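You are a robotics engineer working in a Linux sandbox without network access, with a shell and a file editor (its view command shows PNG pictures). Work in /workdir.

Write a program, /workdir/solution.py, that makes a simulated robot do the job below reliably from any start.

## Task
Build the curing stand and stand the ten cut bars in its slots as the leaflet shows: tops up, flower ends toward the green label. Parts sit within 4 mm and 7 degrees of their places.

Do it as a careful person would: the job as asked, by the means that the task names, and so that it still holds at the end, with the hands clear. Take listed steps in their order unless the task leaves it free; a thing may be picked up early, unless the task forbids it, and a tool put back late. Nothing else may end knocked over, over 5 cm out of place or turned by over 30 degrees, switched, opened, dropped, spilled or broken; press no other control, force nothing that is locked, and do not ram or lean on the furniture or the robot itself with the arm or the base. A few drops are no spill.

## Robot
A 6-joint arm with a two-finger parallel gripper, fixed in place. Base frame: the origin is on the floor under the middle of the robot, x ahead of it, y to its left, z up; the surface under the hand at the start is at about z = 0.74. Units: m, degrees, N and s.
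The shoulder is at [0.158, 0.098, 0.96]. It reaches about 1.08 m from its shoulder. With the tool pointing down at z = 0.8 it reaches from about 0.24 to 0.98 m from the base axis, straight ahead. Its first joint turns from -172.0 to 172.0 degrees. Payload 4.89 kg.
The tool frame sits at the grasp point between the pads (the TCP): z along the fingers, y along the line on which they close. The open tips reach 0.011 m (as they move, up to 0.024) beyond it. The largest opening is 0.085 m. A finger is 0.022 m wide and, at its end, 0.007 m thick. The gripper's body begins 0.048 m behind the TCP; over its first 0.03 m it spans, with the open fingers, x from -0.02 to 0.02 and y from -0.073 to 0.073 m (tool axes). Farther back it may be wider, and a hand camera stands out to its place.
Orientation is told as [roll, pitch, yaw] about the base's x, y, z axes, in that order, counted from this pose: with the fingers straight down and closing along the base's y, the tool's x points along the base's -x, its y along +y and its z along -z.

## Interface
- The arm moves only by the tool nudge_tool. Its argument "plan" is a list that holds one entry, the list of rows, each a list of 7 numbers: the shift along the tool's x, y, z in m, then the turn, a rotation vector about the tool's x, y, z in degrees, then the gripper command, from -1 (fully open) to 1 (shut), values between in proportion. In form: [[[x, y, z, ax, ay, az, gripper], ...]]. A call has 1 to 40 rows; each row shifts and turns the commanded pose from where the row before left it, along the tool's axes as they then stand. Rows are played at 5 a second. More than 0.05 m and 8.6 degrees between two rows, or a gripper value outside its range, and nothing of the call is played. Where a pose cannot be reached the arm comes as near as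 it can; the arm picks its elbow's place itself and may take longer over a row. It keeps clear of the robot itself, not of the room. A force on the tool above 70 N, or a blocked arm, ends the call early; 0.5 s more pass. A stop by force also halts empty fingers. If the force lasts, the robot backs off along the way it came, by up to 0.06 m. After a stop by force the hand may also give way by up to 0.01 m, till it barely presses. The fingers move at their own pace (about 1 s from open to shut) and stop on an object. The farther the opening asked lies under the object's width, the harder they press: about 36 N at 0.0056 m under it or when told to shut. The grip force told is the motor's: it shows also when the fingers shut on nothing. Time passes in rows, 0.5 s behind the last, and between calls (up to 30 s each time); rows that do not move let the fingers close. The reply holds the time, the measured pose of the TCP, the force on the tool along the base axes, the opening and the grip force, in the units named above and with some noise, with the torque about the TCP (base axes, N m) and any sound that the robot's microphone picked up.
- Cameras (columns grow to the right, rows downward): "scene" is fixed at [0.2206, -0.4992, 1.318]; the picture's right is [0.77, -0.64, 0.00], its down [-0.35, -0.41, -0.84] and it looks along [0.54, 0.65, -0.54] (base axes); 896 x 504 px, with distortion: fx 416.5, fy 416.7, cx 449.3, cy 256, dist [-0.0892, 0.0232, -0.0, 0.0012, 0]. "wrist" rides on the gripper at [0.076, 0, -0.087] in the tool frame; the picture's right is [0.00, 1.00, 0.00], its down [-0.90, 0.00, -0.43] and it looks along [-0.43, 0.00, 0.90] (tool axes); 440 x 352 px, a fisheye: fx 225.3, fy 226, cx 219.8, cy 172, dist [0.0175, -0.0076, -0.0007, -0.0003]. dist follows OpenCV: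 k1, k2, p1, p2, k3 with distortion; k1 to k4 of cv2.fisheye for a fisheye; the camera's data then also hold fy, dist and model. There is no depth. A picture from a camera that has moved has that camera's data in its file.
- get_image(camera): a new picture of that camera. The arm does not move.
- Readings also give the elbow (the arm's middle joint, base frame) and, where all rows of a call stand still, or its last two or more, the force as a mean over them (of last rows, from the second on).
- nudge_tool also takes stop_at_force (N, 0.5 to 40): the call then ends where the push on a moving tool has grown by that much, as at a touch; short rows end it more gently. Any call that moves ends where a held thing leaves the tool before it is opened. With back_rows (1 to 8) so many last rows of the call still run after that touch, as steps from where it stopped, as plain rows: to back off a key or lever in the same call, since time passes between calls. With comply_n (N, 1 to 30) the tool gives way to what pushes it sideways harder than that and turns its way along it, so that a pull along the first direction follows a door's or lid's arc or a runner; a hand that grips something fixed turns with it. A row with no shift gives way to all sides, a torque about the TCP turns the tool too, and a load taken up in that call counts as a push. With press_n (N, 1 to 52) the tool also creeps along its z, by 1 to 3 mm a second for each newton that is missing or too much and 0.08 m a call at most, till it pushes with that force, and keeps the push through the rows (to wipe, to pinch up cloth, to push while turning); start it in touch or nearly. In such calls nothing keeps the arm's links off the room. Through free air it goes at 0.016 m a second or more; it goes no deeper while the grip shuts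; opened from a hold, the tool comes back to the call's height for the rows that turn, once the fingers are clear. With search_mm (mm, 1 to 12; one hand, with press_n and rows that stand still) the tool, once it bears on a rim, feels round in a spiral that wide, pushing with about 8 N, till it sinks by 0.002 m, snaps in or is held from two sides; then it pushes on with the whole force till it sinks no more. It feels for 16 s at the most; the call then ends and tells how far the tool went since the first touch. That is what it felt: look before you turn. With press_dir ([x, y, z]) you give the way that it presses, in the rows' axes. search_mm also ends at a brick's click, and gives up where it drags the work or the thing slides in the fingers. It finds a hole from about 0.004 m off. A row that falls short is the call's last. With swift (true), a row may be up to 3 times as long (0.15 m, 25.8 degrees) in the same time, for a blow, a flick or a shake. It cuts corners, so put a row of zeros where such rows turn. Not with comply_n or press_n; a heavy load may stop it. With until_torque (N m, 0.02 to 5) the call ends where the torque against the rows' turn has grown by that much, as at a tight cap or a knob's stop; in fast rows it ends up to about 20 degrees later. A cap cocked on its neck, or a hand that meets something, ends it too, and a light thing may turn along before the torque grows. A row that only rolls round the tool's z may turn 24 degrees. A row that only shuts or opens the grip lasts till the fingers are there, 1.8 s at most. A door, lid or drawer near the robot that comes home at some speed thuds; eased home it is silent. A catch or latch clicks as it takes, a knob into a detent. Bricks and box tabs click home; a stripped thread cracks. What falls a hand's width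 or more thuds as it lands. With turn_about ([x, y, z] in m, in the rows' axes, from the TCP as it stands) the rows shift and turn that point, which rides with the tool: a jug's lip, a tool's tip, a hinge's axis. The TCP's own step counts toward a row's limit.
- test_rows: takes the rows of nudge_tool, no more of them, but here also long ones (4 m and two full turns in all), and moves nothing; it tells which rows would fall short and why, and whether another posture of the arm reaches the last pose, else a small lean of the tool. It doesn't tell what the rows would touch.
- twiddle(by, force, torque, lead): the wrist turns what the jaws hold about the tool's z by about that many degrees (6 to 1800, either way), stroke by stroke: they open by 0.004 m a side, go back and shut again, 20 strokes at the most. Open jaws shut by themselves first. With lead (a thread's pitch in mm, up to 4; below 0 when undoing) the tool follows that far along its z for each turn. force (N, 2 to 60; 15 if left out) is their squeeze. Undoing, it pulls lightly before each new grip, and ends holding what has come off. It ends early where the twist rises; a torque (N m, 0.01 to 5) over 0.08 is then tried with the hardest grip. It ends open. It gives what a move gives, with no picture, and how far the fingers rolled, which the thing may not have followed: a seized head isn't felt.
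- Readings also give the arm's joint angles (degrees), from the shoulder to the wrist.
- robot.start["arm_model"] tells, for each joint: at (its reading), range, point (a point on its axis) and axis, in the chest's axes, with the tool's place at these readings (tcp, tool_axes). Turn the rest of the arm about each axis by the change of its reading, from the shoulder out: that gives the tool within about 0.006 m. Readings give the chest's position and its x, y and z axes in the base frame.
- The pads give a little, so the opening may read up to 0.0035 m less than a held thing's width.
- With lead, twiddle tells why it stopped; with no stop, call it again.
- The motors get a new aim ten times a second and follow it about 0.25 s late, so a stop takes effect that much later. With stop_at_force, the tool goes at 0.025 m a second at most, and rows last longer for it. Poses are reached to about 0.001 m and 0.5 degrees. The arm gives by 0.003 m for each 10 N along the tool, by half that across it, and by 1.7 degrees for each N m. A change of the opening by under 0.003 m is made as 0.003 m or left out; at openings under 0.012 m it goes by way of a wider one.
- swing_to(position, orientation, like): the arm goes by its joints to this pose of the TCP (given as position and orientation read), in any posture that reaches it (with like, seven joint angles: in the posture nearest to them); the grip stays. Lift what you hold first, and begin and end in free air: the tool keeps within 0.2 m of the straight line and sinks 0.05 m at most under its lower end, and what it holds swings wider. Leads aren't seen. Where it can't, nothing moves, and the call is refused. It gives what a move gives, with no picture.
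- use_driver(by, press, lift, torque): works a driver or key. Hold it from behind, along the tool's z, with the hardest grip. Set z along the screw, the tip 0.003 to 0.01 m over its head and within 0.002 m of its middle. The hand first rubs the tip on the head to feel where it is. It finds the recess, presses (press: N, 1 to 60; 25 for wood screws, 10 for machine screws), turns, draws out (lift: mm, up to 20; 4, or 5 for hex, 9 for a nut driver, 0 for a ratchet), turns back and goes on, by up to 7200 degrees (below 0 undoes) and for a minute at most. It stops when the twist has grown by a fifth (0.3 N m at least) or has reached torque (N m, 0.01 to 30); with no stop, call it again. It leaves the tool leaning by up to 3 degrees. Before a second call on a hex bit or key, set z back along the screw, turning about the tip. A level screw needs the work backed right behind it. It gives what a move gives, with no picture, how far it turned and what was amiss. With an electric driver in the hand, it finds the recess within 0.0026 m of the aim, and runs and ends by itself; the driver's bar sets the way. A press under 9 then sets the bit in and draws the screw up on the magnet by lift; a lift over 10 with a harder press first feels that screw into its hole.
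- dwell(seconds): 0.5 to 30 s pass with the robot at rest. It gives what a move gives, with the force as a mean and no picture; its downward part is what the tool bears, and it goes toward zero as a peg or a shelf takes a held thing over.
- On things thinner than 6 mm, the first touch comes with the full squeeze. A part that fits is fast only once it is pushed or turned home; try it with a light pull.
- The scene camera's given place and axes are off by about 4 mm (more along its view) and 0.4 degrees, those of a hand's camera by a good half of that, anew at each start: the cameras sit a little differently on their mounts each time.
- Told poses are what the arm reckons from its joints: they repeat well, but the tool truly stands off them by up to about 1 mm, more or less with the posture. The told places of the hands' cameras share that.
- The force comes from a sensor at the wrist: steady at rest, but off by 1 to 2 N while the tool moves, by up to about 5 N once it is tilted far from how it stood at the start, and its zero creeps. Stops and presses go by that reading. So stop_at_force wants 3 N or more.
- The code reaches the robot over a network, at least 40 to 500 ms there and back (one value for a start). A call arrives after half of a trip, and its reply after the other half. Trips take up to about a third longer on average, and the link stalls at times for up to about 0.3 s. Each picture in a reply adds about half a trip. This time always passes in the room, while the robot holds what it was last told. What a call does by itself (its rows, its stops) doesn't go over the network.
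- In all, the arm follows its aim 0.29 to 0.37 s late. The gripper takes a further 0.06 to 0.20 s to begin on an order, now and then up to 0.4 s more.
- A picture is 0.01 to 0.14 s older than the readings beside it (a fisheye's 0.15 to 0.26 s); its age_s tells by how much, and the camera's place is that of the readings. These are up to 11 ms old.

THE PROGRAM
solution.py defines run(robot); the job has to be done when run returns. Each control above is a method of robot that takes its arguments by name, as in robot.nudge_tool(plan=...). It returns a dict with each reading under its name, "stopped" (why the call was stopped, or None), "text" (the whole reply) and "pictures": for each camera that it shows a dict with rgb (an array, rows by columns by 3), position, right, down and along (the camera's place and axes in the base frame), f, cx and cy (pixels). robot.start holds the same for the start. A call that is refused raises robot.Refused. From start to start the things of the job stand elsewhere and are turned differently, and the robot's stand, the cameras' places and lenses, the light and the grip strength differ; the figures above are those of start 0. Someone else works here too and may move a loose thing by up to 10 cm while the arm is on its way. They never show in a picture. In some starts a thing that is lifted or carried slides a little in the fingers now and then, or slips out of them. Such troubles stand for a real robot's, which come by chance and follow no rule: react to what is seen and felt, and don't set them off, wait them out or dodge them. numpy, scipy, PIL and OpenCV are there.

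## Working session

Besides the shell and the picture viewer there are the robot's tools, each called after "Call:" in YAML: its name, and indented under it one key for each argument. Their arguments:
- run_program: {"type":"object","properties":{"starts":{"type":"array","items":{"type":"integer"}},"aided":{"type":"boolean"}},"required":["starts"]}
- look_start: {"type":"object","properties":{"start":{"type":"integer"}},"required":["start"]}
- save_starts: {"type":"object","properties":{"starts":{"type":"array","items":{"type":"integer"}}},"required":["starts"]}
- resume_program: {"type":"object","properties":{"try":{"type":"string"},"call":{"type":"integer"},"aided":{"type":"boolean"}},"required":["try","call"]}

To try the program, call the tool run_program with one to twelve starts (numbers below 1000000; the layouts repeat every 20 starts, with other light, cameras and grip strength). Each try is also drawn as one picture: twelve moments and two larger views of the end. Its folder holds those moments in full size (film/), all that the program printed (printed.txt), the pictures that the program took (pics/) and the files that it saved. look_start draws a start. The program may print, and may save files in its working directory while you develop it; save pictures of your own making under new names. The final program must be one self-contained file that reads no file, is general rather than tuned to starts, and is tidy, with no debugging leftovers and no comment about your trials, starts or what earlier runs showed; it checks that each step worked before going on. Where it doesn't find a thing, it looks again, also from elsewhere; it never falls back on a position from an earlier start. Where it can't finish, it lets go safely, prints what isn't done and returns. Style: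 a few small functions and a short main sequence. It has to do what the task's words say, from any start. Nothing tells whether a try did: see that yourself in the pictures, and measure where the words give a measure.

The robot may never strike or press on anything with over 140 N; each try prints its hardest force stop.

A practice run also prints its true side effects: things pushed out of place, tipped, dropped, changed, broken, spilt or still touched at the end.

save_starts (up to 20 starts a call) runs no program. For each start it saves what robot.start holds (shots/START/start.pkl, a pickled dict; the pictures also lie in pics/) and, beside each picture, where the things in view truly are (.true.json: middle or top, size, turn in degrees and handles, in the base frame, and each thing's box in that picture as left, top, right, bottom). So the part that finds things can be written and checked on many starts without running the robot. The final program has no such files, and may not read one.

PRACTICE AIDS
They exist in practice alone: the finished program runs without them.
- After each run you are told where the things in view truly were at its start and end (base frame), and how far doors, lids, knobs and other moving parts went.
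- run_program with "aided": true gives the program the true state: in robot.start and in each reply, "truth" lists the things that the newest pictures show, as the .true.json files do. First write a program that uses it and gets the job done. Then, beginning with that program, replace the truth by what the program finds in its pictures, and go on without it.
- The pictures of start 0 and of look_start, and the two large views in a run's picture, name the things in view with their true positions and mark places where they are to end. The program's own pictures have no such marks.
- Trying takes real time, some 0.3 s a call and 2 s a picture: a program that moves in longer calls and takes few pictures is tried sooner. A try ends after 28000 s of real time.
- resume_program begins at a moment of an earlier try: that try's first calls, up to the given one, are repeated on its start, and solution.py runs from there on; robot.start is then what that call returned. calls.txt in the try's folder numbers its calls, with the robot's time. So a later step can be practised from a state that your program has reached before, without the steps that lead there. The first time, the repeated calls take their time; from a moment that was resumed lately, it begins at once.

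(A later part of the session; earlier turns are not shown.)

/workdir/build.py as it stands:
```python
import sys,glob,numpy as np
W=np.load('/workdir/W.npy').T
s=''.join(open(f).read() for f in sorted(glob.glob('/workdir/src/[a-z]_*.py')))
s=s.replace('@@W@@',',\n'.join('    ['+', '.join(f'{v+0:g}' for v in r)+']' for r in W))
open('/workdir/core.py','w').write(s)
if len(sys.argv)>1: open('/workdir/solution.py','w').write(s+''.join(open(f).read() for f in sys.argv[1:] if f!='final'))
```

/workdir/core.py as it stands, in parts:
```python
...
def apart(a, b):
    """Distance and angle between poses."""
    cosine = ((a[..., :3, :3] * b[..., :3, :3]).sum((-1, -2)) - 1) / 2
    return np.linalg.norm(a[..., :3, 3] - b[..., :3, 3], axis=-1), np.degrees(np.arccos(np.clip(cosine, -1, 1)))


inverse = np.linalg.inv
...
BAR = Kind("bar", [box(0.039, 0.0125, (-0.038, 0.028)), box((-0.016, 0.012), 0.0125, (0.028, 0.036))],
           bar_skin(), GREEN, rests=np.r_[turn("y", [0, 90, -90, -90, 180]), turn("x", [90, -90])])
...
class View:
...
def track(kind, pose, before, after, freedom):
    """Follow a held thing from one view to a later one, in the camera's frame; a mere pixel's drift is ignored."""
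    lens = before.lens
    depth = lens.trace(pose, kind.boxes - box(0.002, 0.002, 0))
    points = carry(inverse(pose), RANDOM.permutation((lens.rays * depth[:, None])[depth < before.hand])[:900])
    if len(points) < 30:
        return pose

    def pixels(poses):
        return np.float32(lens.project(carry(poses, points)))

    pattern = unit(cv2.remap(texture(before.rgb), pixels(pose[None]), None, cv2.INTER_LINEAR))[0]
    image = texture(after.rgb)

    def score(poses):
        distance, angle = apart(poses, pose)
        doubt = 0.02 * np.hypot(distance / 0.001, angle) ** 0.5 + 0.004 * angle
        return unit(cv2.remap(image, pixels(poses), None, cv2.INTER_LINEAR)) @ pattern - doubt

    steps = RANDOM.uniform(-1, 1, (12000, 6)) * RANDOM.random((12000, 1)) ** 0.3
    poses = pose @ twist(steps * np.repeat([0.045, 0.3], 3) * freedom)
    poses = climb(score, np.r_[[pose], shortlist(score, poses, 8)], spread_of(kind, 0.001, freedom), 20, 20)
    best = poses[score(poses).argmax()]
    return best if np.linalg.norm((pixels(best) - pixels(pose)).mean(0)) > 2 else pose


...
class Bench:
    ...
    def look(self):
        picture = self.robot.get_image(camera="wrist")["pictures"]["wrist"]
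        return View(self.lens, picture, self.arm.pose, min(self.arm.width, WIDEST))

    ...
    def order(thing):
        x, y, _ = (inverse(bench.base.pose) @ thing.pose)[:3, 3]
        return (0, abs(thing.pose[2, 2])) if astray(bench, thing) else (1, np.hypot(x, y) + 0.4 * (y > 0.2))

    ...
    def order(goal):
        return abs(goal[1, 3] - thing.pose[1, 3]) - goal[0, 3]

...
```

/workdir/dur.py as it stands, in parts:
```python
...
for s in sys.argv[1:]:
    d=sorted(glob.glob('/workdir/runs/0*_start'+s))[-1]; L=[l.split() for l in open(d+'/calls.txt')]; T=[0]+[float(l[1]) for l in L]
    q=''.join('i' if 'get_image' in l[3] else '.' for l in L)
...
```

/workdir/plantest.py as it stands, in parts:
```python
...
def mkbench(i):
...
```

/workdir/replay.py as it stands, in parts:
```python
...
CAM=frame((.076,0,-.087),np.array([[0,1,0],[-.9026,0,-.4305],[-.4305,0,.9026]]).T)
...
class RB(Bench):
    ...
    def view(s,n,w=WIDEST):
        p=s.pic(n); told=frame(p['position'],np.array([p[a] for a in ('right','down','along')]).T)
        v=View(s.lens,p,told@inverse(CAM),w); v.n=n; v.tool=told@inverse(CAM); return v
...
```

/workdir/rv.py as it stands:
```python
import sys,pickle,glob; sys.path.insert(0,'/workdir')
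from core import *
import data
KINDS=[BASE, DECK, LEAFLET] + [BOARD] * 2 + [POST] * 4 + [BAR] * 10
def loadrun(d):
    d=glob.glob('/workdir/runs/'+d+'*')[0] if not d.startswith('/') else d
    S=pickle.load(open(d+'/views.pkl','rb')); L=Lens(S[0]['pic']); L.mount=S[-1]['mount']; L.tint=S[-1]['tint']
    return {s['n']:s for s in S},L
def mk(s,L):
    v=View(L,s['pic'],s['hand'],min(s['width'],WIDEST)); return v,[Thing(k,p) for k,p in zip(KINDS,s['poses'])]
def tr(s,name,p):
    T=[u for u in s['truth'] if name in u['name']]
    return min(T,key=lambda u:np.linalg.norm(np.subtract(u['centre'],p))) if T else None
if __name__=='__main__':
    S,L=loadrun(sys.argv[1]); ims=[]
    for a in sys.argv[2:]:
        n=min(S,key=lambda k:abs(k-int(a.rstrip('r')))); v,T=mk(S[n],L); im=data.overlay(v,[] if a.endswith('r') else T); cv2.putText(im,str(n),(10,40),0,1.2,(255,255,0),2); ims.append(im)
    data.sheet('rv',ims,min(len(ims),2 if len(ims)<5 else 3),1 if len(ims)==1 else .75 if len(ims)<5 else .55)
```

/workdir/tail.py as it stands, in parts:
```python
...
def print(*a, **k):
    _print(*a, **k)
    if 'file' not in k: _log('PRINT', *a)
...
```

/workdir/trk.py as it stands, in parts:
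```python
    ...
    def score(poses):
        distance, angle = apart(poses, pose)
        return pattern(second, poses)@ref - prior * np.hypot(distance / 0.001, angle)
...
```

Call:
run_program:
  starts: [1070,1073]
  aided: true

```text
start 1070: the program ran to its end; ended at 752 s after 357 calls; force stops 0; side effects: none; picture: runs/047_start1070/film.png
truly, at the start (base frame, m): curing stand base middle [0.636, -0.027, 0.756], turned -91.0 degrees; upper deck middle [0.499, -0.024, 0.753], turned -89.0 degrees; cut soap bar middle [0.557, 0.368, 0.788], turned -88.0 degrees; cut soap bar middle [0.558, 0.318, 0.788], turned -88.0 degrees; cut soap bar middle [0.56, 0.268, 0.788], turned -88.0 degrees; cut soap bar middle [0.562, 0.218, 0.788], turned -88.0 degrees; cut soap bar middle [0.563, 0.168, 0.788], turned -88.0 degrees; stand post middle [0.667, 0.311, 0.815], turned -88.0 degrees; stand post middle [0.669, 0.231, 0.815], turned -88.0 degrees; cut soap bar middle [0.566, -0.238, 0.788], turned -95.0 degrees; cut soap bar middle [0.561, -0.287, 0.788], turned -95.0 degrees; cut soap bar middle [0.557, -0.337, 0.788], turned -95.0 degrees; cut soap bar middle [0.552, -0.387, 0.788], turned -95.0 degrees; cut soap bar middle [0.548, -0.437, 0.788], turned -95.0 degrees; stand post middle [0.668, -0.307, 0.815], turned -95.0 degrees; stand post middle [0.661, -0.387, 0.815], turned -95.0 degrees
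truly, at the end (base frame, m): curing stand base middle [0.638, -0.023, 0.756], turned -90.0 degrees; upper deck middle [0.637, -0.022, 0.871], turned -90.0 degrees; cut soap bar middle [0.638, 0.023, 0.908], turned -90.0 degrees; cut soap bar middle [0.637, -0.022, 0.908], turned -90.0 degrees; cut soap bar middle [0.637, -0.067, 0.908], turned -90.0 degrees; cut soap bar middle [0.636, -0.112, 0.908], turned -90.0 degrees; cut soap bar middle [0.637, -0.112, 0.796], turned -90.0 degrees; stand post middle [0.596, 0.105, 0.808], turned -147.0 degrees; stand post middle [0.68, 0.105, 0.808], turned -50.0 degrees; cut soap bar middle [0.638, 0.068, 0.796], turned -90.0 degrees; cut soap bar middle [0.639, 0.021, 0.796], turned -90.0 degrees; cut soap bar middle [0.638, -0.022, 0.796], turned -90.0 degrees; cut soap bar middle [0.638, -0.069, 0.796], turned -90.0 degrees; cut soap bar middle [0.639, 0.067, 0.908], turned -90.0 degrees; stand post middle [0.679, -0.151, 0.808], turned -106.0 degrees; stand post middle [0.595, -0.151, 0.808], turned -110.0 degrees
Looking again: the bar does not go down
The stand is built and holds all ten bars.

start 1073: the program ran to its end; ended at 711 s after 288 calls; force stops 0; side effects: none; picture: runs/047_start1073/film.png
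truly, at the start (base frame, m): curing stand base middle [0.705, 0.015, 0.756], turned -90.0 degrees; upper deck middle [0.542, 0.016, 0.753], turned -86.0 degrees; cut soap bar middle [0.579, 0.416, 0.788], turned -65.0 degrees; cut soap bar middle [0.6, 0.371, 0.788], turned -65.0 degrees; cut soap bar middle [0.622, 0.325, 0.788], turned -65.0 degrees; cut soap bar middle [0.643, 0.28, 0.788], turned -65.0 degrees; cut soap bar middle [0.664, 0.235, 0.788], turned -65.0 degrees; stand post middle [0.703, 0.407, 0.815], turned -65.0 degrees; stand post middle [0.736, 0.335, 0.815], turned -65.0 degrees; cut soap bar middle [0.63, -0.196, 0.788], turned -103.0 degrees; cut soap bar middle [0.619, -0.245, 0.788], turned -103.0 degrees; cut soap bar middle [0.608, -0.294, 0.788], turned -103.0 degrees; cut soap bar middle [0.597, -0.342, 0.788], turned -103.0 degrees; cut soap bar middle [0.586, -0.391, 0.788], turned -103.0 degrees; stand post middle [0.722, -0.278, 0.815], turned -103.0 degrees; stand post middle [0.705, -0.356, 0.815], turned -103.0 degrees
truly, at the end (base frame, m): curing stand base middle [0.705, 0.015, 0.756], turned -90.0 degrees; upper deck middle [0.705, 0.014, 0.871], turned -90.0 degrees; cut soap bar middle [0.705, 0.104, 0.908], turned -90.0 degrees; cut soap bar middle [0.704, 0.059, 0.908], turned -90.0 degrees; cut soap bar middle [0.704, 0.014, 0.908], turned -90.0 degrees; cut soap bar middle [0.704, -0.031, 0.908], turned -90.0 degrees; cut soap bar middle [0.705, -0.077, 0.908], turned -90.0 degrees; stand post middle [0.663, 0.143, 0.808], turned -135.0 degrees; stand post middle [0.747, 0.142, 0.808], turned -40.0 degrees; cut soap bar middle [0.705, 0.104, 0.796], turned -90.0 degrees; cut soap bar middle [0.706, 0.06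, 0.796], turned -90.0 degrees; cut soap bar middle [0.706, 0.014, 0.796], turned -90.0 degrees; cut soap bar middle [0.706, -0.031, 0.796], turned -90.0 degrees; cut soap bar middle [0.706, -0.076, 0.796], turned -90.0 degrees; stand post middle [0.747, -0.113, 0.808], turned -110.0 degrees; stand post middle [0.663, -0.113, 0.808], turned -145.0 degrees
Looking again: stopped in row 13: the held thing left the tool; the commanded pose is now the measured one
The stand is built and holds all ten bars.
```

```bash
cd /workdir && cp final_v6.py solution.py; ./py sm.py 047 | cut -c1-230
```

```text
== 047_start1070
36 bar 40 +55>-35 b.96(1.5 3.0) (1.5 0.4 1.2)t1 dz1.2
48 bar 40 +55>-35 b.93(1.2 2.9) (0.4 -0.1 1.2)t1 dz0.9
60 bar 40 +60>-30 b.96(1.5 2.8) (0.2 0.7 0.6)t1 dz11.5 dz11.7 dz12.3 dz0.8
78 bar 40 +44>-45 b.75(0.6 3.3) (1.5 0.8 0.8)t1 dz1.4
90 bar 40 +50>-40 b.97(0.3 2.3) (0.2 0.4 1.6)t0 dz12.6 dz13.4 dz12.6 dz1.7
117 post 32 +0>+0 b.95(1.6 2.0) (0.6 0.5 0.0)t0 > (0.6 0.5 -1.1) r-0.0 dz9.5 dz9.2 dz12.6 dz12.6 dz-1.3
135 post 32 +0>+0 b.94(1.6 2.1) (0.4 0.4 -0.3)t1 > (0.4 0.4 -1.1) r-0.0 dz-1.0
147 post 32 +0>+0 b.96(1.2 1.6) (0.7 1.4 0.5)t1 > (0.7 1.4 0.3) r0.0 dz-0.1
159 post 32 +1>+0 b.97(1.6 1.7) (0.7 -0.1 2.5)t1 > (0.7 -0.1 -4.1) r-0.0 dz10.0 dz10.0 dz10.0 dz10.0 dz7.1 dz-3.9
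187 deck 78 +0>+0 d.90(0.8 2.8) w63.3 (1.8 0.5 0.7)t0 dz0.8
208 bar 40 +45>-45 d.65(1.1 2.0) (42.0 -0.2 0.5)t3 > (-4.1 0.3 -4.5) r-0.1 dz8.2 dz8.0 dz8.2 dz8.1 dz10.9 dz-3.8
230 bar 40 +55>-35 d.76(1.0 1.9) (1.9 0.9 2.5)t3 dz4.3
242 bar 40 +45>-45 d.52(0.3 1.6) (1.3 1.0 0.9)t0 dz0.8
254 bar 40 +55>-35 d.78(1.2 2.0) (0.9 0.3 0.3)t0 dz0.6
266 bar 40 +49>-40 d.49(0.7 3.1) (3.4 0.2 6.7)t3 dz8.7 dz18.5 dz8.4 dz8.8 dz8.9 dz18.6 dz18.5 dz8.7 dz8.7 dz18.5 dz19.7 dz18.5 dz18.4 dz8.6 dz8.8 dz18.7 dz8.7 dz8.7 dz8.9 (-6.1 0.7 3.8)t86 dz4.0
  !319 the bar does not go down <FOUND bar(560 372 789) e(-0.3 2.8 1.1) tilt 90>
336 bar 40 +46>-45 d.41(1.3 1.5) (0.8 0.9 0.0)t1 dz0.8
  !357 The stand is built and holds all ten bars. <cpu 87>
== 047_start1073
36 bar 40 +55>-35 b.00(0.9 0.3) (0.3 0.6 0.9)t0 dz1.0
48 bar 40 +45>-45 b.00(1.1 0.4) (0.5 0.6 0.8)t1 dz0.5
60 bar 40 +50>-40 b.98(0.6 0.2) (0.8 0.2 0.2)t0 dz0.8
72 bar 40 +50>-40 b.98(0.8 -0.1) (1.0 1.0 -0.1)t1 dz0.8
84 bar 40 +50>-40 b.88(0.7 0.1) (-0.1 0.7 -0.1)t0 dz0.7
105 post 32 -0>+0 b.88(0.4 -0.2) (0.3 -0.2 -0.4)t0 > (0.3 -0.2 -1.8) r0.0 dz-1.5
117 post 32 -0>+0 b.96(0.4 -0.1) (-0.6 -0.1 -0.1)t0 > (-0.6 -0.1 -1.8) r0.0 dz-1.7
129 post 32 +0>+0 b.92(0.4 0.2) (-0.2 0.9 0.3)t0 > (-0.2 0.9 -0.4) r-0.0 dz10.6 dz-0.7
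142 post 32 +1>+0 b.93(0.4 -0.7) (-0.6 1.0 -0.3)t1 > (-0.6 1.0 -1.5) r0.0 dz-1.1
163 deck 78 +0>+0 d.93(-0.2 0.7) w63.2 (0.2 0.7 0.7)t0 dz0.2
184 bar 40 +55>-35 d.74(0.4 0.0) (0.3 0.9 1.2)t1 dz1.1
196 bar 40 +45>-45 d.42(0.2 -0.3) (0.5 -0.1 0.5)t1 dz1.1
208 bar 40 +50>-40 d.62(0.9 -0.6) (1.2 0.2 0.3)t1 dz0.5
220 bar 40 +50>-40
  !229 stopped in row 13: the held thing left the tool; the commanded pose is <FOUND bar(693 248 787) e(0.9 0.5 0.4) tilt 0>
246 bar 40 +6>+5 d.82(-0.2 0.3) (1.6 1.1 0.5)t1 dz0.7
267 bar 40 +50>-40 d.87(0.4 -0.1) (0.5 0.1 0.2)t0 dz0.5
  !288 The stand is built and holds all ten bars. <cpu 87>
```

```bash
cd /workdir && python3 build.py && cat trk.py | head -40; cat > t3.py <<'EOF'
from replay import *
import inspect
src=inspect.getsource(core.track).replace("    return best if","    d=inverse(pose)@best; D=pixels(best)-pixels(pose); print(np.round(d[:3,3]*1e3,1),np.round(Rotation.from_matrix(d[:3,:3]).as_rotvec(degrees=True),1),'norm-of-mean %.1f mean-of-norm %.1f'%(np.linalg.norm(D.mean(0)),np.linalg.norm(D,axis=-1).mean()),np.round(score(np.array([pose,best])),2))\n    return best if")
exec(src,core.__dict__)
from plantest import mkbench
for r,a,c in (('1073',78,80),('1073',78,120),('1073',66,68),('1072',90,92),('1070',223,225),('1070',223,265),('1069',242,244),('1065',240,242),('1067',42,44),('1064',279,281)):
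    d='/workdir/runs/046_start'+r; b=RB('046_start'+r); calls=[int(l.split()[0]) for l in open(d+'/calls.txt') if 'get_image' in l]; M=dict(zip(calls,b.order[1:]))
    u,v=b.view(M[a],.023),b.view(M[c],.023); T=mkbench(int(r)%20)
    p=min((t.pose for t in T.things if t.kind is BAR),key=lambda p:apart(p,u.tool)[0]); g=inverse(p)@u.tool
    if np.linalg.norm(g[:3,3])>.05: print(r,a,'not from board'); continue
    g[1,3]=0; print(r,a,c,end=' '); core.track(BAR,inverse(CAM)@inverse(g),u,v,np.array([1,0,1,0,1,0]))
EOF
./py t3.py; grep "track" runs/047_start1070/log.txt | sed -n '11,17p' | cut -c1-200
```

```text
from rv import *
K={k.name:k for k in KINDS}
def pairs(pat):
    for d in sorted(glob.glob('/workdir/runs/'+pat)):
        S,L=loadrun(d); ks=sorted(S)
        for i,k in enumerate(ks):
            if 'track' in S[k] and 'track' not in S[ks[i-1]]: yield d.split('/')[-1],S[ks[i-1]],S[k],L
def track2(kind, pose, before, after, freedom, s1=1., s2=2.5, eps=.02, prior=.005, ch=None, shrink=.002):
    lens = before.lens
    depth = lens.trace(pose, kind.boxes - box(shrink,shrink,0))
    points = carry(inverse(pose), RANDOM.permutation((lens.rays * depth[:, None])[depth < before.hand])[:1200])
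    def detail(rgb):
        light=np.log(np.float32(rgb).mean(-1)+8) if ch is None else np.log(np.float32(rgb[...,ch])+8)
        d=cv2.GaussianBlur(light,(0,0),s1)-cv2.GaussianBlur(light,(0,0),s2)
        return d/np.sqrt(cv2.GaussianBlur(d*d,(0,0),3)+eps**2)
    first, second = detail(before.rgb),detail(after.rgb)
    def pattern(image, poses):
        return unit(cv2.remap(image, np.float32(lens.project(carry(poses, points))), None, cv2.INTER_LINEAR))
    ref=pattern(first, pose[None])[0]
    def score(poses):
        distance, angle = apart(poses, pose)
        return pattern(second, poses)@ref - prior * np.hypot(distance / 0.001, angle)
    poses = pose @ twist(RANDOM.normal(size=(1500, 6)) * RANDOM.random((1500, 1)) * spread_of(kind, 0.005, freedom))
    r=climb(score, poses[[score(poses).argmax()]], spread_of(kind, 0.0008, freedom), 30, 40)
    return r[0],score(pose[None])[0],score(r)[0]
def fmt(d): return '%.1f,%.1f,%.1f'%(d[0,3]*1e3,d[2,3]*1e3,Rotation.from_matrix(d[:3,:3]).as_rotvec(degrees=True)[1])
if __name__=='__main__':
  for name,a,b,L in pairs(sys.argv[1]):
    kn,pose,f=b['track']; va,vb=mk(a,L)[0],mk(b,L)[0]; print(name[-7:],b['n'],kn,end=' ')
    for kw in (dict(),dict(eps=.06),dict(s1=.7,s2=1.8),dict(ch=2),dict(prior=.001)):
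        r,s0,s1=track2(K[kn],pose,va,vb,f,**kw); print('| %-14s %.2f %.2f'%(fmt(inverse(pose)@r),s0,s1),end='')
    print()
1073 78 80 [-4.4  0.  -5. ] [-0.   6.3 -0. ] norm-of-mean 1.7 mean-of-norm 2.0 [0.31 0.33]
1073 78 120 [-3.4 -0.  -3. ] [-0.   6.4 -0. ] norm-of-mean 0.0 mean-of-norm 1.4 [0.61 0.78]
1073 66 68 [-2.5 -0.  -4.5] [0.  0.1 0. ] norm-of-mean 2.1 mean-of-norm 2.3 [0.26 0.36]
1072 90 92 [-37.1  -0.    6.9] [ 0.   1.9 -0. ] norm-of-mean 72.2 mean-of-norm 72.2 [-0.01  0.27]
1070 223 225 [-1.2 -0.  -3.4] [0.  1.7 0. ] norm-of-mean 0.9 mean-of-norm 1.1 [0.29 0.36]
1070 223 265 [-1.4  0.  -9.9] [0.  3.2 0. ] norm-of-mean 0.2 mean-of-norm 2.8 [0.27 0.66]
1069 242 244 [-0.1 -0.  -0.2] [-0.   0.3  0. ] norm-of-mean 0.0 mean-of-norm 0.1 [0.33 0.33]
1065 240 242 [-0.5 -0.  -5. ] [0.  0.4 0. ] norm-of-mean 0.8 mean-of-norm 1.5 [0.29 0.36]
1067 42 44 [-0.7 -0.  -3.7] [-0.   0.4  0. ] norm-of-mean 0.5 mean-of-norm 1.1 [0.37 0.4 ]
1064 279 not from board
[216 458]   track 0.9s [-46.1   0.   -4.9] [-0.  -0.1 -0. ] was (42.0 -0.2 0.5) tilt 3/0.1 dyaw 0.5 now (-4.1 0.3 -4.5) tilt 3/0.2 dyaw 0.5
[238 505]   track 1.0s [0. 0. 0.] [ 0.  0. -0.] was (1.9 0.9 2.5) tilt 3/0.2 dyaw -0.3 now (1.9 0.9 2.5) tilt 3/0.2 dyaw -0.3
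[250 534]   track 0.8s [0. 0. 0.] [-0.  0. -0.] was (1.3 1.0 0.9) tilt 0/0.1 dyaw -0.7 now (1.3 1.0 0.9) tilt 0/0.1 dyaw -0.7
[262 562]   track 0.9s [-0. -0.  0.] [-0.  0.  0.] was (0.9 0.3 0.3) tilt 0/0.1 dyaw -0.5 now (0.9 0.3 0.3) tilt 0/0.1 dyaw -0.5
[274 589]   track 0.9s [-0.  0.  0.] [0. 0. 0.] was (3.4 0.2 6.7) tilt 3/0.2 dyaw -0.2 now (3.4 0.2 6.7) tilt 3/0.2 dyaw -0.2
[314 658]   track 0.9s [-0.  0.  0.] [-0.  0.  0.] was (-6.1 0.7 3.8) tilt 86 now (-6.1 0.7 3.8) tilt 86
[344 727]   track 0.9s [0. 0. 0.] [-0.  0.  0.] was (0.8 0.9 0.0) tilt 1/0.2 dyaw -0.3 now (0.8 0.9 0.0) tilt 1/0.2 dyaw -0.3
```

```bash
cd /workdir && cmp solution.py final_v6.py && echo same && wc solution.py && ls runs | tail -12 && ls runs/046_start1071/pics | tail -8 && cat /tmp/m.py
```

```text
same
 1370  8724 69749 solution.py
046_start1064
046_start1065
046_start1066
046_start1067
046_start1068
046_start1069
046_start1070
046_start1071
046_start1072
046_start1073
047_start1070
047_start1073
347_wrist.json
347_wrist.png
350_wrist.json
350_wrist.png
352_wrist.json
352_wrist.png
354_wrist.json
354_wrist.png
import cv2,numpy as np
im=[cv2.resize(cv2.imread(f'/workdir/runs/043_start1051/pics/{n}_wrist.png'),None,fx=1.5,fy=1.5,interpolation=cv2.INTER_CUBIC) for n in (436,438,440,442)]
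cv2.imwrite('/workdir/v/end1051.png',np.vstack([np.hstack(im[:2]),np.hstack(im[2:])]))
```

```bash
cd /workdir && cat solution.py | head -420
```

```text
"""Build the curing stand and stand the ten soap bars in it.

The wrist camera fits shape and colour models of the parts; a planner picks
grasps and routes that clear them; every step is checked by sight and feel.
Poses are 4 x 4 matrices in the base frame, in metres and degrees.
"""
import collections
import contextlib
import functools
import itertools

import cv2
import numpy as np
from scipy.optimize import least_squares
from scipy.spatial.transform import Rotation
from scipy.special import softmax

TABLE = 0.74
WIDEST, NEARLY_SHUT = 0.085, 0.002
SHOULDER = np.array([0.06, 0.0, 0.96])
UPPER_ARM, FOREARM, WRIST_SIDE, WRIST_LINK, HAND_LENGTH = 0.425, 0.392, 0.134, 0.1, 0.242
X, Y, Z = np.eye(3)
RANDOM = np.random.default_rng(0)


class Trouble(Exception):
    """A step did not go as expected."""


# ---------------------------------------------------------------- geometry

def frame(position=(0, 0, 0), axes=np.eye(3)):
    position, axes = np.asarray(position), np.asarray(axes)
    pose = np.zeros(np.broadcast_shapes(position.shape[:-1], axes.shape[:-2]) + (4, 4))
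    pose[..., :3, :3], pose[..., :3, 3], pose[..., 3, 3] = axes, position, 1
    return pose


def mesh(*values):
    """All combinations of the values, as rows."""
    return np.stack(np.meshgrid(*values, indexing="ij"), -1).reshape(-1, len(values))


def turn(order, *degrees):
    """All combinations of turns about the named fixed axes."""
    return frame(axes=Rotation.from_euler(order, mesh(*degrees), degrees=True).as_matrix()).squeeze()


def twist(step):
    """The pose for a shift and a rotation vector in radians."""
    axes = Rotation.from_rotvec(step[..., 3:].reshape(-1, 3)).as_matrix()
    return frame(step[..., :3], axes.reshape(step.shape[:-1] + (3, 3)))


def raised(pose, height):
    return frame((0, 0, height)) @ pose


def carry(pose, points):
    return points @ pose[..., :3, :3].swapaxes(-1, -2) + pose[..., None, :3, 3]


def unit(vectors):
    return vectors / np.linalg.norm(vectors, axis=-1, keepdims=True)


def apart(a, b):
    """Distance and angle between poses."""
    cosine = ((a[..., :3, :3] * b[..., :3, :3]).sum((-1, -2)) - 1) / 2
    return np.linalg.norm(a[..., :3, 3] - b[..., :3, 3], axis=-1), np.degrees(np.arccos(np.clip(cosine, -1, 1)))


inverse = np.linalg.inv
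DOWN = turn("y", 180)


# ---------------------------------------------------------------- the arm

def wrist_axes(position, along):
    """The axes of the first two wrist joints for a tool position and direction."""
    x, y, _ = np.moveaxis(position - HAND_LENGTH * along - SHOULDER, -1, 0)
    swing = np.arctan2(y, x) - np.arcsin(np.minimum(WRIST_SIDE / np.hypot(x, y), 1))
    side = np.stack([-np.sin(swing), np.cos(swing), 0 * swing], -1)
    return side, unit(np.cross(along, side))


def last_joint(pose):
    out = wrist_axes(pose[..., :3, 3], pose[..., :3, 2])[1]
    return np.arctan2((out * pose[..., :3, 1]).sum(-1), -(out * pose[..., :3, 0]).sum(-1))


def posture(poses, spare=0.0):
    """Whether the arm reaches each pose with some length to spare, and points along its wrist and forearm."""
    position, along = poses[..., :3, 3], poses[..., :3, 2]
    side, out = wrist_axes(position, along)
    wrist = position - HAND_LENGTH * along
    bend = wrist - WRIST_LINK * out
    end = bend - WRIST_SIDE * side
    ahead, span = np.cross(side, Z), np.linalg.norm(end - SHOULDER, axis=-1)
    opposite = np.arccos(np.clip((UPPER_ARM ** 2 + span ** 2 - FOREARM ** 2) / (2 * UPPER_ARM * span), -1, 1))
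    rise = np.arctan2(end[..., 2] - SHOULDER[2], ((end - SHOULDER) * ahead).sum(-1)) + opposite
    forearm = unit(end - SHOULDER - UPPER_ARM * (np.cos(rise)[..., None] * ahead + np.sin(rise)[..., None] * Z))
    reached = (0.22 < span) & (span < UPPER_ARM + FOREARM - 0.004 - spare) & (position[..., 0] > 0.3)
    reached &= (along[..., 2] < -0.2) & (np.abs((along * side).sum(-1)) < 0.87)
    reached &= np.abs(last_joint(poses)) < np.radians(171 - 500 * spare)
    return reached, np.stack([wrist, bend, (bend + end) / 2, end, end - 0.08 * forearm, end - 0.16 * forearm], -2)


def between(a, b, step):
    """Poses on the straight way from a to b, with the last joint inside its range."""
    for count in itertools.count(int(apart(a, b)[0] / step) + 2):
        position = np.linspace(a[:3, 3], b[:3, 3], count)
        along = unit(np.linspace(a[:3, 2], b[:3, 2], count))
        roll = np.linspace(last_joint(a), last_joint(b), count)[:, None]
        out = wrist_axes(position, along)[1]
        x = -out * np.cos(roll) - np.cross(along, out) * np.sin(roll)
        way = frame(position, np.stack([x, np.cross(along, x), along], -1))
        if apart(way[:-1], way[1:])[1].max() < 8.4:
            return way[1:]


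class Arm:
    """The robot's arm, with the pose that it was told (aim) and the pose that it reads (pose)."""

    def __init__(self, robot):
        self.robot, self.opening, self.blocked = robot, WIDEST, False
        self.note(robot.start)
        self.aim = self.pose

    def note(self, reply):
        self.pose = frame(reply["position"]) @ turn("xyz", *reply["orientation"]) @ DOWN
        self.width = reply["grip_width"]

    def play(self, rows, **options):
        grip = 1 - 2 * self.opening / WIDEST
        try:
            reply = self.robot.nudge_tool(plan=[[[*map(float, row), grip] for row in rows]], **options)
        except self.robot.Refused as refusal:
            raise Trouble(f"the move was refused: {refusal}") from refusal
        self.note(reply)
        return reply["stopped"]

    def holding(self):
        return self.opening == 0 and self.width > 0.006

    def grip(self, opening):
        if opening != self.opening:
            self.opening = float(opening)
            self.play(np.zeros((1, 6)))

    def move(self, *goals, step=0.035, touch=None):
        """Go through the goals. With touch, stop at that force and tell whether it was felt."""
        way = [self.aim]
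        for goal in goals:
            if len(goals) == 1 or not np.allclose(goal, way[-1], atol=1e-4):
                way += [*between(way[-1], goal, step)] + [goal] * (not touch)
        way = np.array(way + way[-1:] * (not touch))
        steps = inverse(way[:-1]) @ way[1:]
        rows = np.c_[steps[:, :3, 3], Rotation.from_matrix(steps[:, :3, :3]).as_rotvec(degrees=True)]
        for first in range(0, len(rows), 40):
            stopped = self.play(rows[first:first + 40], **({"stop_at_force": touch} if touch else {}))
            if stopped:
                break
        distance, angle = apart(self.pose, way[-1])
        self.aim = between(self.pose, way[-1], 1)[0] if distance < 0.0012 and angle < 0.6 else self.pose
        if stopped and "as was asked" in stopped:
            self.aim = frame(self.pose[:3, 3], way[-1, :3, :3])
            return True
        if stopped or distance > 0.01:
            self.aim = self.pose
            self.blocked |= "left the tool" not in str(stopped)
            raise Trouble(stopped or "the arm fell short of its goal")
        if self.opening == 0 and not self.holding():
            raise Trouble("the hand is empty")
        return False


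# ---------------------------------------------------------------- shapes

MAT, WOOD, CREAM, GREEN, DARK, RED, WHITE, PALE = range(8)
HOLES = np.array([(x, y, 0) for x in (0.042, -0.042) for y in (-0.128, 0.128)])
SLOTS = 0.045 * np.arange(-2, 3)[:, None] * Y
BASE_PLATE, DECK_PLATE, RAIL, BOARD_PLATE, POST_SHAFT = 0.018, 0.012, 0.014, 0.009, 0.1
DECK_HEIGHT = BASE_PLATE + POST_SHAFT
LEVEL, FREE = np.array([1, 1, 0, 0, 0, 1]), np.ones(6)


def box(x, y, z):
    """Lower and upper corner; a single number is a half width."""
    return np.array([v if np.ndim(v) else (-v, v) for v in (x, y, z)]).T


def shell(boxes, pitch):
    """Points on the faces of boxes."""
    points = []
    for low, high in boxes:
        grid = mesh(*[np.linspace(a, b, int(np.ceil((b - a) / pitch)) + 1) for a, b in zip(low, high)])
        points.append(grid[((grid == low) | (grid == high)).any(1)])
    return np.concatenate(points)


def patch(corner, u, v, colour, pitch):
    """Skin samples of a parallelogram, as rows of position, normal times area, and colour."""
    cells = mesh(*[(np.arange(n) + 0.5) / n for n in np.ceil(np.linalg.norm([u, v], axis=1) / pitch - 0.01)])
    return np.c_[corner + cells @ [u, v], np.tile([*np.cross(u, v) / len(cells), colour], (len(cells), 1))]


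def moved_skin(poses, skin):
    points, normals, colours = np.hsplit(skin, [3, 6])
    return np.concatenate([np.c_[carry(pose, points), normals @ pose[:3, :3].T, colours] for pose in poses])


def band(x, y, z, width, colour):
    """A level strip all round a rectangle of these half sizes."""
    half = np.r_[patch((x, -y, z), width * X, (2 * y + width) * Y, colour, 0.005),
                 patch((-x - width, y, z), (2 * x + width) * X, width * Y, colour, 0.005)]
    return moved_skin(turn("z", [0, 180]), half)


def slab_skin(x, y, z, border, colour=WOOD):
    return np.r_[band(x - border, y - border, z, border, colour), band(x + 0.002, y + 0.002, z / 2, 0.022, MAT)]


def block_skin(x, y, z):
    """Wood on all sides."""
    sides = np.r_[patch((x, -y, 0), 2 * y * Y, z * Z, WOOD, 0.006), patch((x, y, 0), -2 * x * X, z * Z, WOOD, 0.006)]
    top = patch((-x, -y, z), 2 * x * X, 2 * y * Y, WOOD, 0.006)
    return np.r_[moved_skin(turn("z", [0, 180]), sides), moved_skin([np.eye(4), raised(DOWN, z)], top)]


def bar_skin(pitch=0.003):
    """The flower end points to -x and the ragged green top to +z."""
    along, *borders = np.array([[-39, -26, -13, -6, 2, 16, 39], [0] * 7, [31, 29, 28, 25, 21.5, 18, 10.5],
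                                [36, 40, 42.5, 44, 45.5, 48, 51], [65, 66, 68, 74, 72, 66, 63]]) / 1000

    def layers(x):
        z = [np.interp(x, along, border) - 0.038 for border in borders]
        return list(zip(z, z[1:], (DARK, CREAM, GREEN)))

    skin = [patch((-0.039, -0.0125, -0.038), 0.025 * Y, 0.078 * X, DARK, pitch)]
    for x in np.arange(-0.039, 0.038, pitch):
        near, far = layers(x)[2][1], layers(x + pitch)[2][1]
        skin.append(patch((x, -0.0125, near), (pitch, 0, far - near), 0.025 * Y, GREEN, pitch))
        for low, high, colour in layers(x + pitch / 2):
            skin.append(patch((x, -0.0125, low), pitch * X, (high - low) * Z, colour, pitch))
            skin.append(patch((x, 0.0125, low), (high - low) * Z, pitch * X, colour, pitch))
    for end in (-1, 1):
        for low, high, colour in layers(0.039 * end):
            skin.append(patch((0.039 * end, -0.0125 * end, low), 0.025 * end * Y, (high - low) * Z, colour, pitch))
    return np.concatenate(skin)


def post_skin(sides=24):
    outline = [(0, -0.064), (0.003, -0.064), (0.0047, -0.061), (0.0047, -0.05), (0.008, -0.05)]
    outline += [(r, -z) for r, z in outline[::-1]]
    strip = []
    for (r, z), (next_r, next_z) in zip(outline, outline[1:]):
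        width = np.pi * (r + next_r) / sides
        strip.append(patch((r, -width / 2, z), width * Y, (next_r - r, 0, next_z - z), RED, 0.0025))
    return moved_skin(turn("z", np.arange(sides) * 360 / sides), np.concatenate(strip))


def leaflet_skin():
    sheet = frame((0.095, 0, 0.133)) @ turn("y", -54.5)
    beside = patch((-0.16, -0.255, 0), 0.15 * X, 0.04 * Y, MAT, 0.005)
    return np.r_[moved_skin(sheet @ turn("y", [0, 180]), band(0.133, 0.18, 0, 0.03, WHITE)),
                 patch((-0.035, -0.25, 0), 0.03 * X, 0.5 * Y, MAT, 0.005),
                 moved_skin([sheet, frame(0.47 * Y) @ sheet], beside)]


def plate_edges(top):
    """Points where a plate's wood ends, each with the way to the darker side."""
    edges = [(*hole + top * Z + 0.005 * way, *-way) for hole in HOLES for way in turn("z", range(0, 360, 30))[:, :3, 0]]
    for side in (-1, 1):
        edges += [(x, 0.14 * side, top, 0, side, 0) for x in np.linspace(-0.05, 0.05, 16)]
        edges += [(0.055 * side, y, top, side, 0, 0) for y in np.linspace(-0.136, 0.136, 45)]
        edges += [(x, y - 0.0225 + 0.0075 * side, top + RAIL, 0, side, 0) for x in (-0.02, 0.02) for y in SLOTS[1:, 1]]
    return np.array(edges)


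def tip_reach(opening):
    """How far the finger tips stand beyond the TCP."""
    return np.sqrt(0.057 ** 2 - (opening / 2 - 0.006) ** 2) - 0.033


def hand_boxes(opening):
    """The boxes of both fingers, and those of the body with its camera."""
    y, tip = opening / 2, tip_reach(opening)
    finger = np.array([box(0.011, (y, y + 0.007), (tip - 0.038, tip)),
                       box(0.007, (y + 0.007, y + 0.013), (tip - 0.038, tip - 0.006)),
                       box(0.014, (y, y + 0.018), (tip - 0.056, tip - 0.038)),
                       box(0.011, (y + 0.018, y + 0.034), (tip - 0.056, tip - 0.042)),
                       box(0.018, (y / 2 + 0.003, y / 2 + 0.052), (tip - 0.078, tip - 0.056))])
    body = [box(0.02, 0.02, (-0.06, -0.046)), box(0.021, y / 3 + 0.061, (-0.08, -0.056)),
            box(0.038, 0.045, (-0.11, -0.08)), box(0.036, 0.036, (-0.2, -0.11)),
            box((0.038, 0.097), 0.022, (-0.115, -0.075)), box((-0.058, -0.038), 0.022, (-0.115, -0.08))]
    return np.r_[finger, np.sort(finger * (1, -1, 1), axis=1)], np.array(body)


def plate_boxes(top):
    """The slab, the two long rails and the dividers between the slots."""
    height, dividers = (top, top + RAIL), 0.045 * np.arange(-2.5, 3)[:, None] + (-0.0075, 0.0075)
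    return ([box(0.055, 0.14, (0, top))] + [box(x, 0.113, height) for x in ((-0.049, -0.042), (0.042, 0.049))]
            + [box(0.042, y, height) for y in np.clip(dividers, -0.113, 0.113)])


def slot_leans():
    """A bar's poses, from its seat, when it leans over sideways in its slot."""
    angles = np.arange(-40, 41, 5)
    sine, cosine = np.sin(np.radians(angles)), np.cos(np.radians(angles))
    aside = 0.034 * sine + 0.0125 * (cosine - 1) * np.sign(angles)
    return frame(np.c_[0 * sine, -aside, 0.038 * (cosine - 1) + 0.0125 * np.abs(sine)]) @ turn("x", angles)


def leaflet_boxes():
    """Steps that wrap the leaning sheet, finest at its foot."""
    heights = np.r_[0, 0.005, 0.013, np.arange(1, 11) * 0.027]
    return [box((0.001 + 0.71 * low, 0.2), 0.21, (low, high)) for low, high in zip(heights, heights[1:])]


class Kind:
    """Shape and looks of a thing; rests are the ways it may lie after a fall."""

    def __init__(self, name, boxes, skin, colour, rests=None, edges=None):
        self.name, self.boxes, self.colour, self.rests, self.edges = name, np.array(boxes), colour, rests, edges
        self.skin = RANDOM.permutation(skin).astype(np.float32)
        self.shell, self.trunk, self.corners = shell(self.boxes, 0.01), shell(boxes[:1], 0.01), shell(self.boxes, 9)
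        self.freedom = FREE if colour in (RED, GREEN) else LEVEL
        self.radius = np.linalg.norm(self.shell, axis=1).max()


class Thing:
    """A thing on the table, its pose (None while unknown), how often it was set aside, and whether it got away."""

    def __init__(self, kind, pose=None):
        self.kind, self.pose, self.waits, self.fallen = kind, pose, 0, False


BASE = Kind("base", plate_boxes(BASE_PLATE), slab_skin(0.055, 0.14, BASE_PLATE, 0.02), WOOD,
            edges=plate_edges(BASE_PLATE))
DECK = Kind("deck", plate_boxes(DECK_PLATE), slab_skin(0.055, 0.14, DECK_PLATE, 0.02), WOOD,
            edges=plate_edges(DECK_PLATE))
DECK_BODY = Kind("deck", DECK.boxes, block_skin(0.055, 0.14, DECK_PLATE), WOOD, rests=turn("y", [0, 25, 25, 55]))
BOARD = Kind("board", [box(0.11, 0.13, (0, BOARD_PLATE)), box((0.06, 0.09), 0.065, (0, 0.025))],
             slab_skin(0.11, 0.13, BOARD_PLATE, 0.025, PALE), PALE)
LEAFLET = Kind("leaflet", leaflet_boxes(), leaflet_skin(), WHITE)
WALL = Kind("wall", [box((0, 1.5), 0.3, (0, 0.9))], np.zeros((0, 7)), MAT)
POST = Kind("post", [box(0.0075, 0.0075, 0.05), box(0.0045, 0.0045, 0.064)], post_skin(), RED,
            rests=turn("y", [0, 90, 90]))
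BAR = Kind("bar", [box(0.039, 0.0125, (-0.038, 0.028)), box((-0.016, 0.012), 0.0125, (0.028, 0.036))],
           bar_skin(), GREEN, rests=np.r_[turn("y", [0, 90, -90, -90, 180]), turn("x", [90, -90])])


# ---------------------------------------------------------------- seeing

# One row for each colour: softmax weights on all pair products of 1 and the colour features.
COLOUR_WEIGHTS = np.array([
    [9.1, -110.5, 12.4, -2, 4.6, 80.9, 126.5, -2.9, 12.5, -33.4, 12.7, -70.2, 0.3, -8.9, -12],
    [0.8, -51.3, 38, -7.2, 15.2, 282.8, -118.6, 39.8, 33.3, 4.3, 14.6, -26.8, 2.3, 0, -13],
    [-3.1, 50.7, 36.2, 11.8, 12.6, -414.6, 180.8, -60.9, 40.8, -69, 7.4, -71.3, 1.1, 12.4, -9.4],
    [0.4, -81.2, 68.6, -0.2, -39.5, -89, 53.7, -27.3, 74.5, -6.3, 32.4, -9.9, 3.6, -13.8, 40.3],
    [-6.5, 98.8, -45.3, -8.3, 0.6, -165.6, 47.8, 26.3, -92.2, 33.5, 5.8, 59.1, 4.3, 14.9, 2.9],
    [-5, 30.4, -45.5, -6.6, 8.3, 412, -238.3, 61.5, -55.2, 62, -10.8, 75.2, -0.4, -21.7, -7.6],
    [4.2, 63.1, -64.4, 12.4, -1.8, -106.6, -51.8, -36.6, -13.8, 8.8, -62, 43.9, -11.1, 17.1, -1.1]], np.float32)
# Cream gets the benefit of the doubt, as it looks like wood in dull light.
FAVOUR = np.float32([0, 0, 3, 0, 0, 0, 0])
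# The least chance of each colour where the glare is over its limit.
BLOWN_OUT, GLARE_LIMIT = np.float32([[0.5, 0.45, 0.7, 0.5, 0, 0, 0.9], [0.9, 0.9, 0.9, 0.3, 1, 1, 0.9]])


def colour_features(rgb):
    """Redness, yellowness, brightness and glare of each pixel."""
    smooth = cv2.GaussianBlur(rgb.astype(np.float32), (0, 0), 0.7)
    r, g, b = np.moveaxis(np.log(smooth + 6), -1, 0)
    glare = np.clip((smooth - 243) / 11, 0, 1).mean(-1)
    return np.stack([r - g, g - b, g - np.percentile(g[:200], 75), glare], -1)


def mat_tint(images):
    """The colour cast, read off the table's mat, which is the least red thing in view."""
    pixels = np.concatenate([colour_features(rgb)[:200].reshape(-1, 4) for rgb in images])
    pixels = pixels[(pixels[:, 2] > -0.8) & (pixels[:, 3] == 0)]
    return np.median(pixels[pixels[:, 0] < np.percentile(pixels[:, 0], 10) + 0.025], axis=0) * np.float32([1, 1, 0, 0])


def colour_maps(rgb, tint):
    """For each colour a map that runs from -1 (surely not) to 1 (surely so). Pale is wood or cream."""
    features = np.dstack([np.ones(rgb.shape[:2], np.float32), colour_features(rgb) - tint])
    first, second = np.triu_indices(5)
    chances = softmax(features[..., first] * features[..., second] @ COLOUR_WEIGHTS.T, axis=-1)
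    chances = (1 + FAVOUR) * chances / (1 + FAVOUR * chances)
    chances = np.maximum(chances, BLOWN_OUT * (features[..., 4:] > GLARE_LIMIT))
    chances = np.dstack([chances, np.minimum(chances[..., WOOD] + chances[..., CREAM], 1)])
    return np.array([cv2.GaussianBlur(2 * chance - 1, (0, 0), 0.8) for chance in np.moveaxis(chances, -1, 0)])


class Lens:
    """The wrist camera's fisheye, its colour cast and its error of mounting."""

    def __init__(self, picture):
        self.focal, self.centre = np.float32([picture["f"], picture["fy"]]), np.float32([picture["cx"], picture["cy"]])
        self.bend = np.float32([*picture["dist"][::-1], 1])
        self.height, self.width = picture["rgb"].shape[:2]
        self.mount, self.tint = np.eye(4), None
        flat = (mesh(range(0, self.height, 2), range(0, self.width, 2))[:, ::-1] + 0.5 - self.centre) / self.focal
        angle = radius = np.linalg.norm(flat, axis=1, keepdims=True)
        for _ in range(6):
            angle = radius / np.polyval(self.bend, angle ** 2)
        self.rays = np.float32(np.c_[flat / radius * np.sin(angle), np.cos(angle)])
        inside = (radius < 1.04).reshape(self.height // 2, -1)
        self.inside = np.pad(inside[2:-2, 2:-2], 2).ravel()

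    def project(self, points):
        radius = np.sqrt(points[..., :1] ** 2 + points[..., 1:2] ** 2) + 1e-9
        angle = np.arctan2(radius, points[..., 2:])
        return points[..., :2] * (angle * np.polyval(self.bend, angle ** 2) / radius) * self.focal + self.centre

    def trace(self, pose, boxes):
        """The distance along each ray to boxes that have this pose in the camera's frame."""
        depth = np.full(len(self.rays), 9, np.float32)
```

```bash
cd /workdir && cat > /tmp/m2.py <<'E'
import cv2,numpy as np
im=[cv2.resize(cv2.imread(f'/workdir/runs/046_start1071/pics/{n}_wrist.png'),None,fx=1.5,fy=1.5,interpolation=cv2.INTER_CUBIC) for n in (347,350,352,354)]
cv2.imwrite('/workdir/v/end1071.png',np.vstack([np.hstack(im[:2]),np.hstack(im[2:])]))
E
./py /tmp/m2.py
```

```text
(no output)
```

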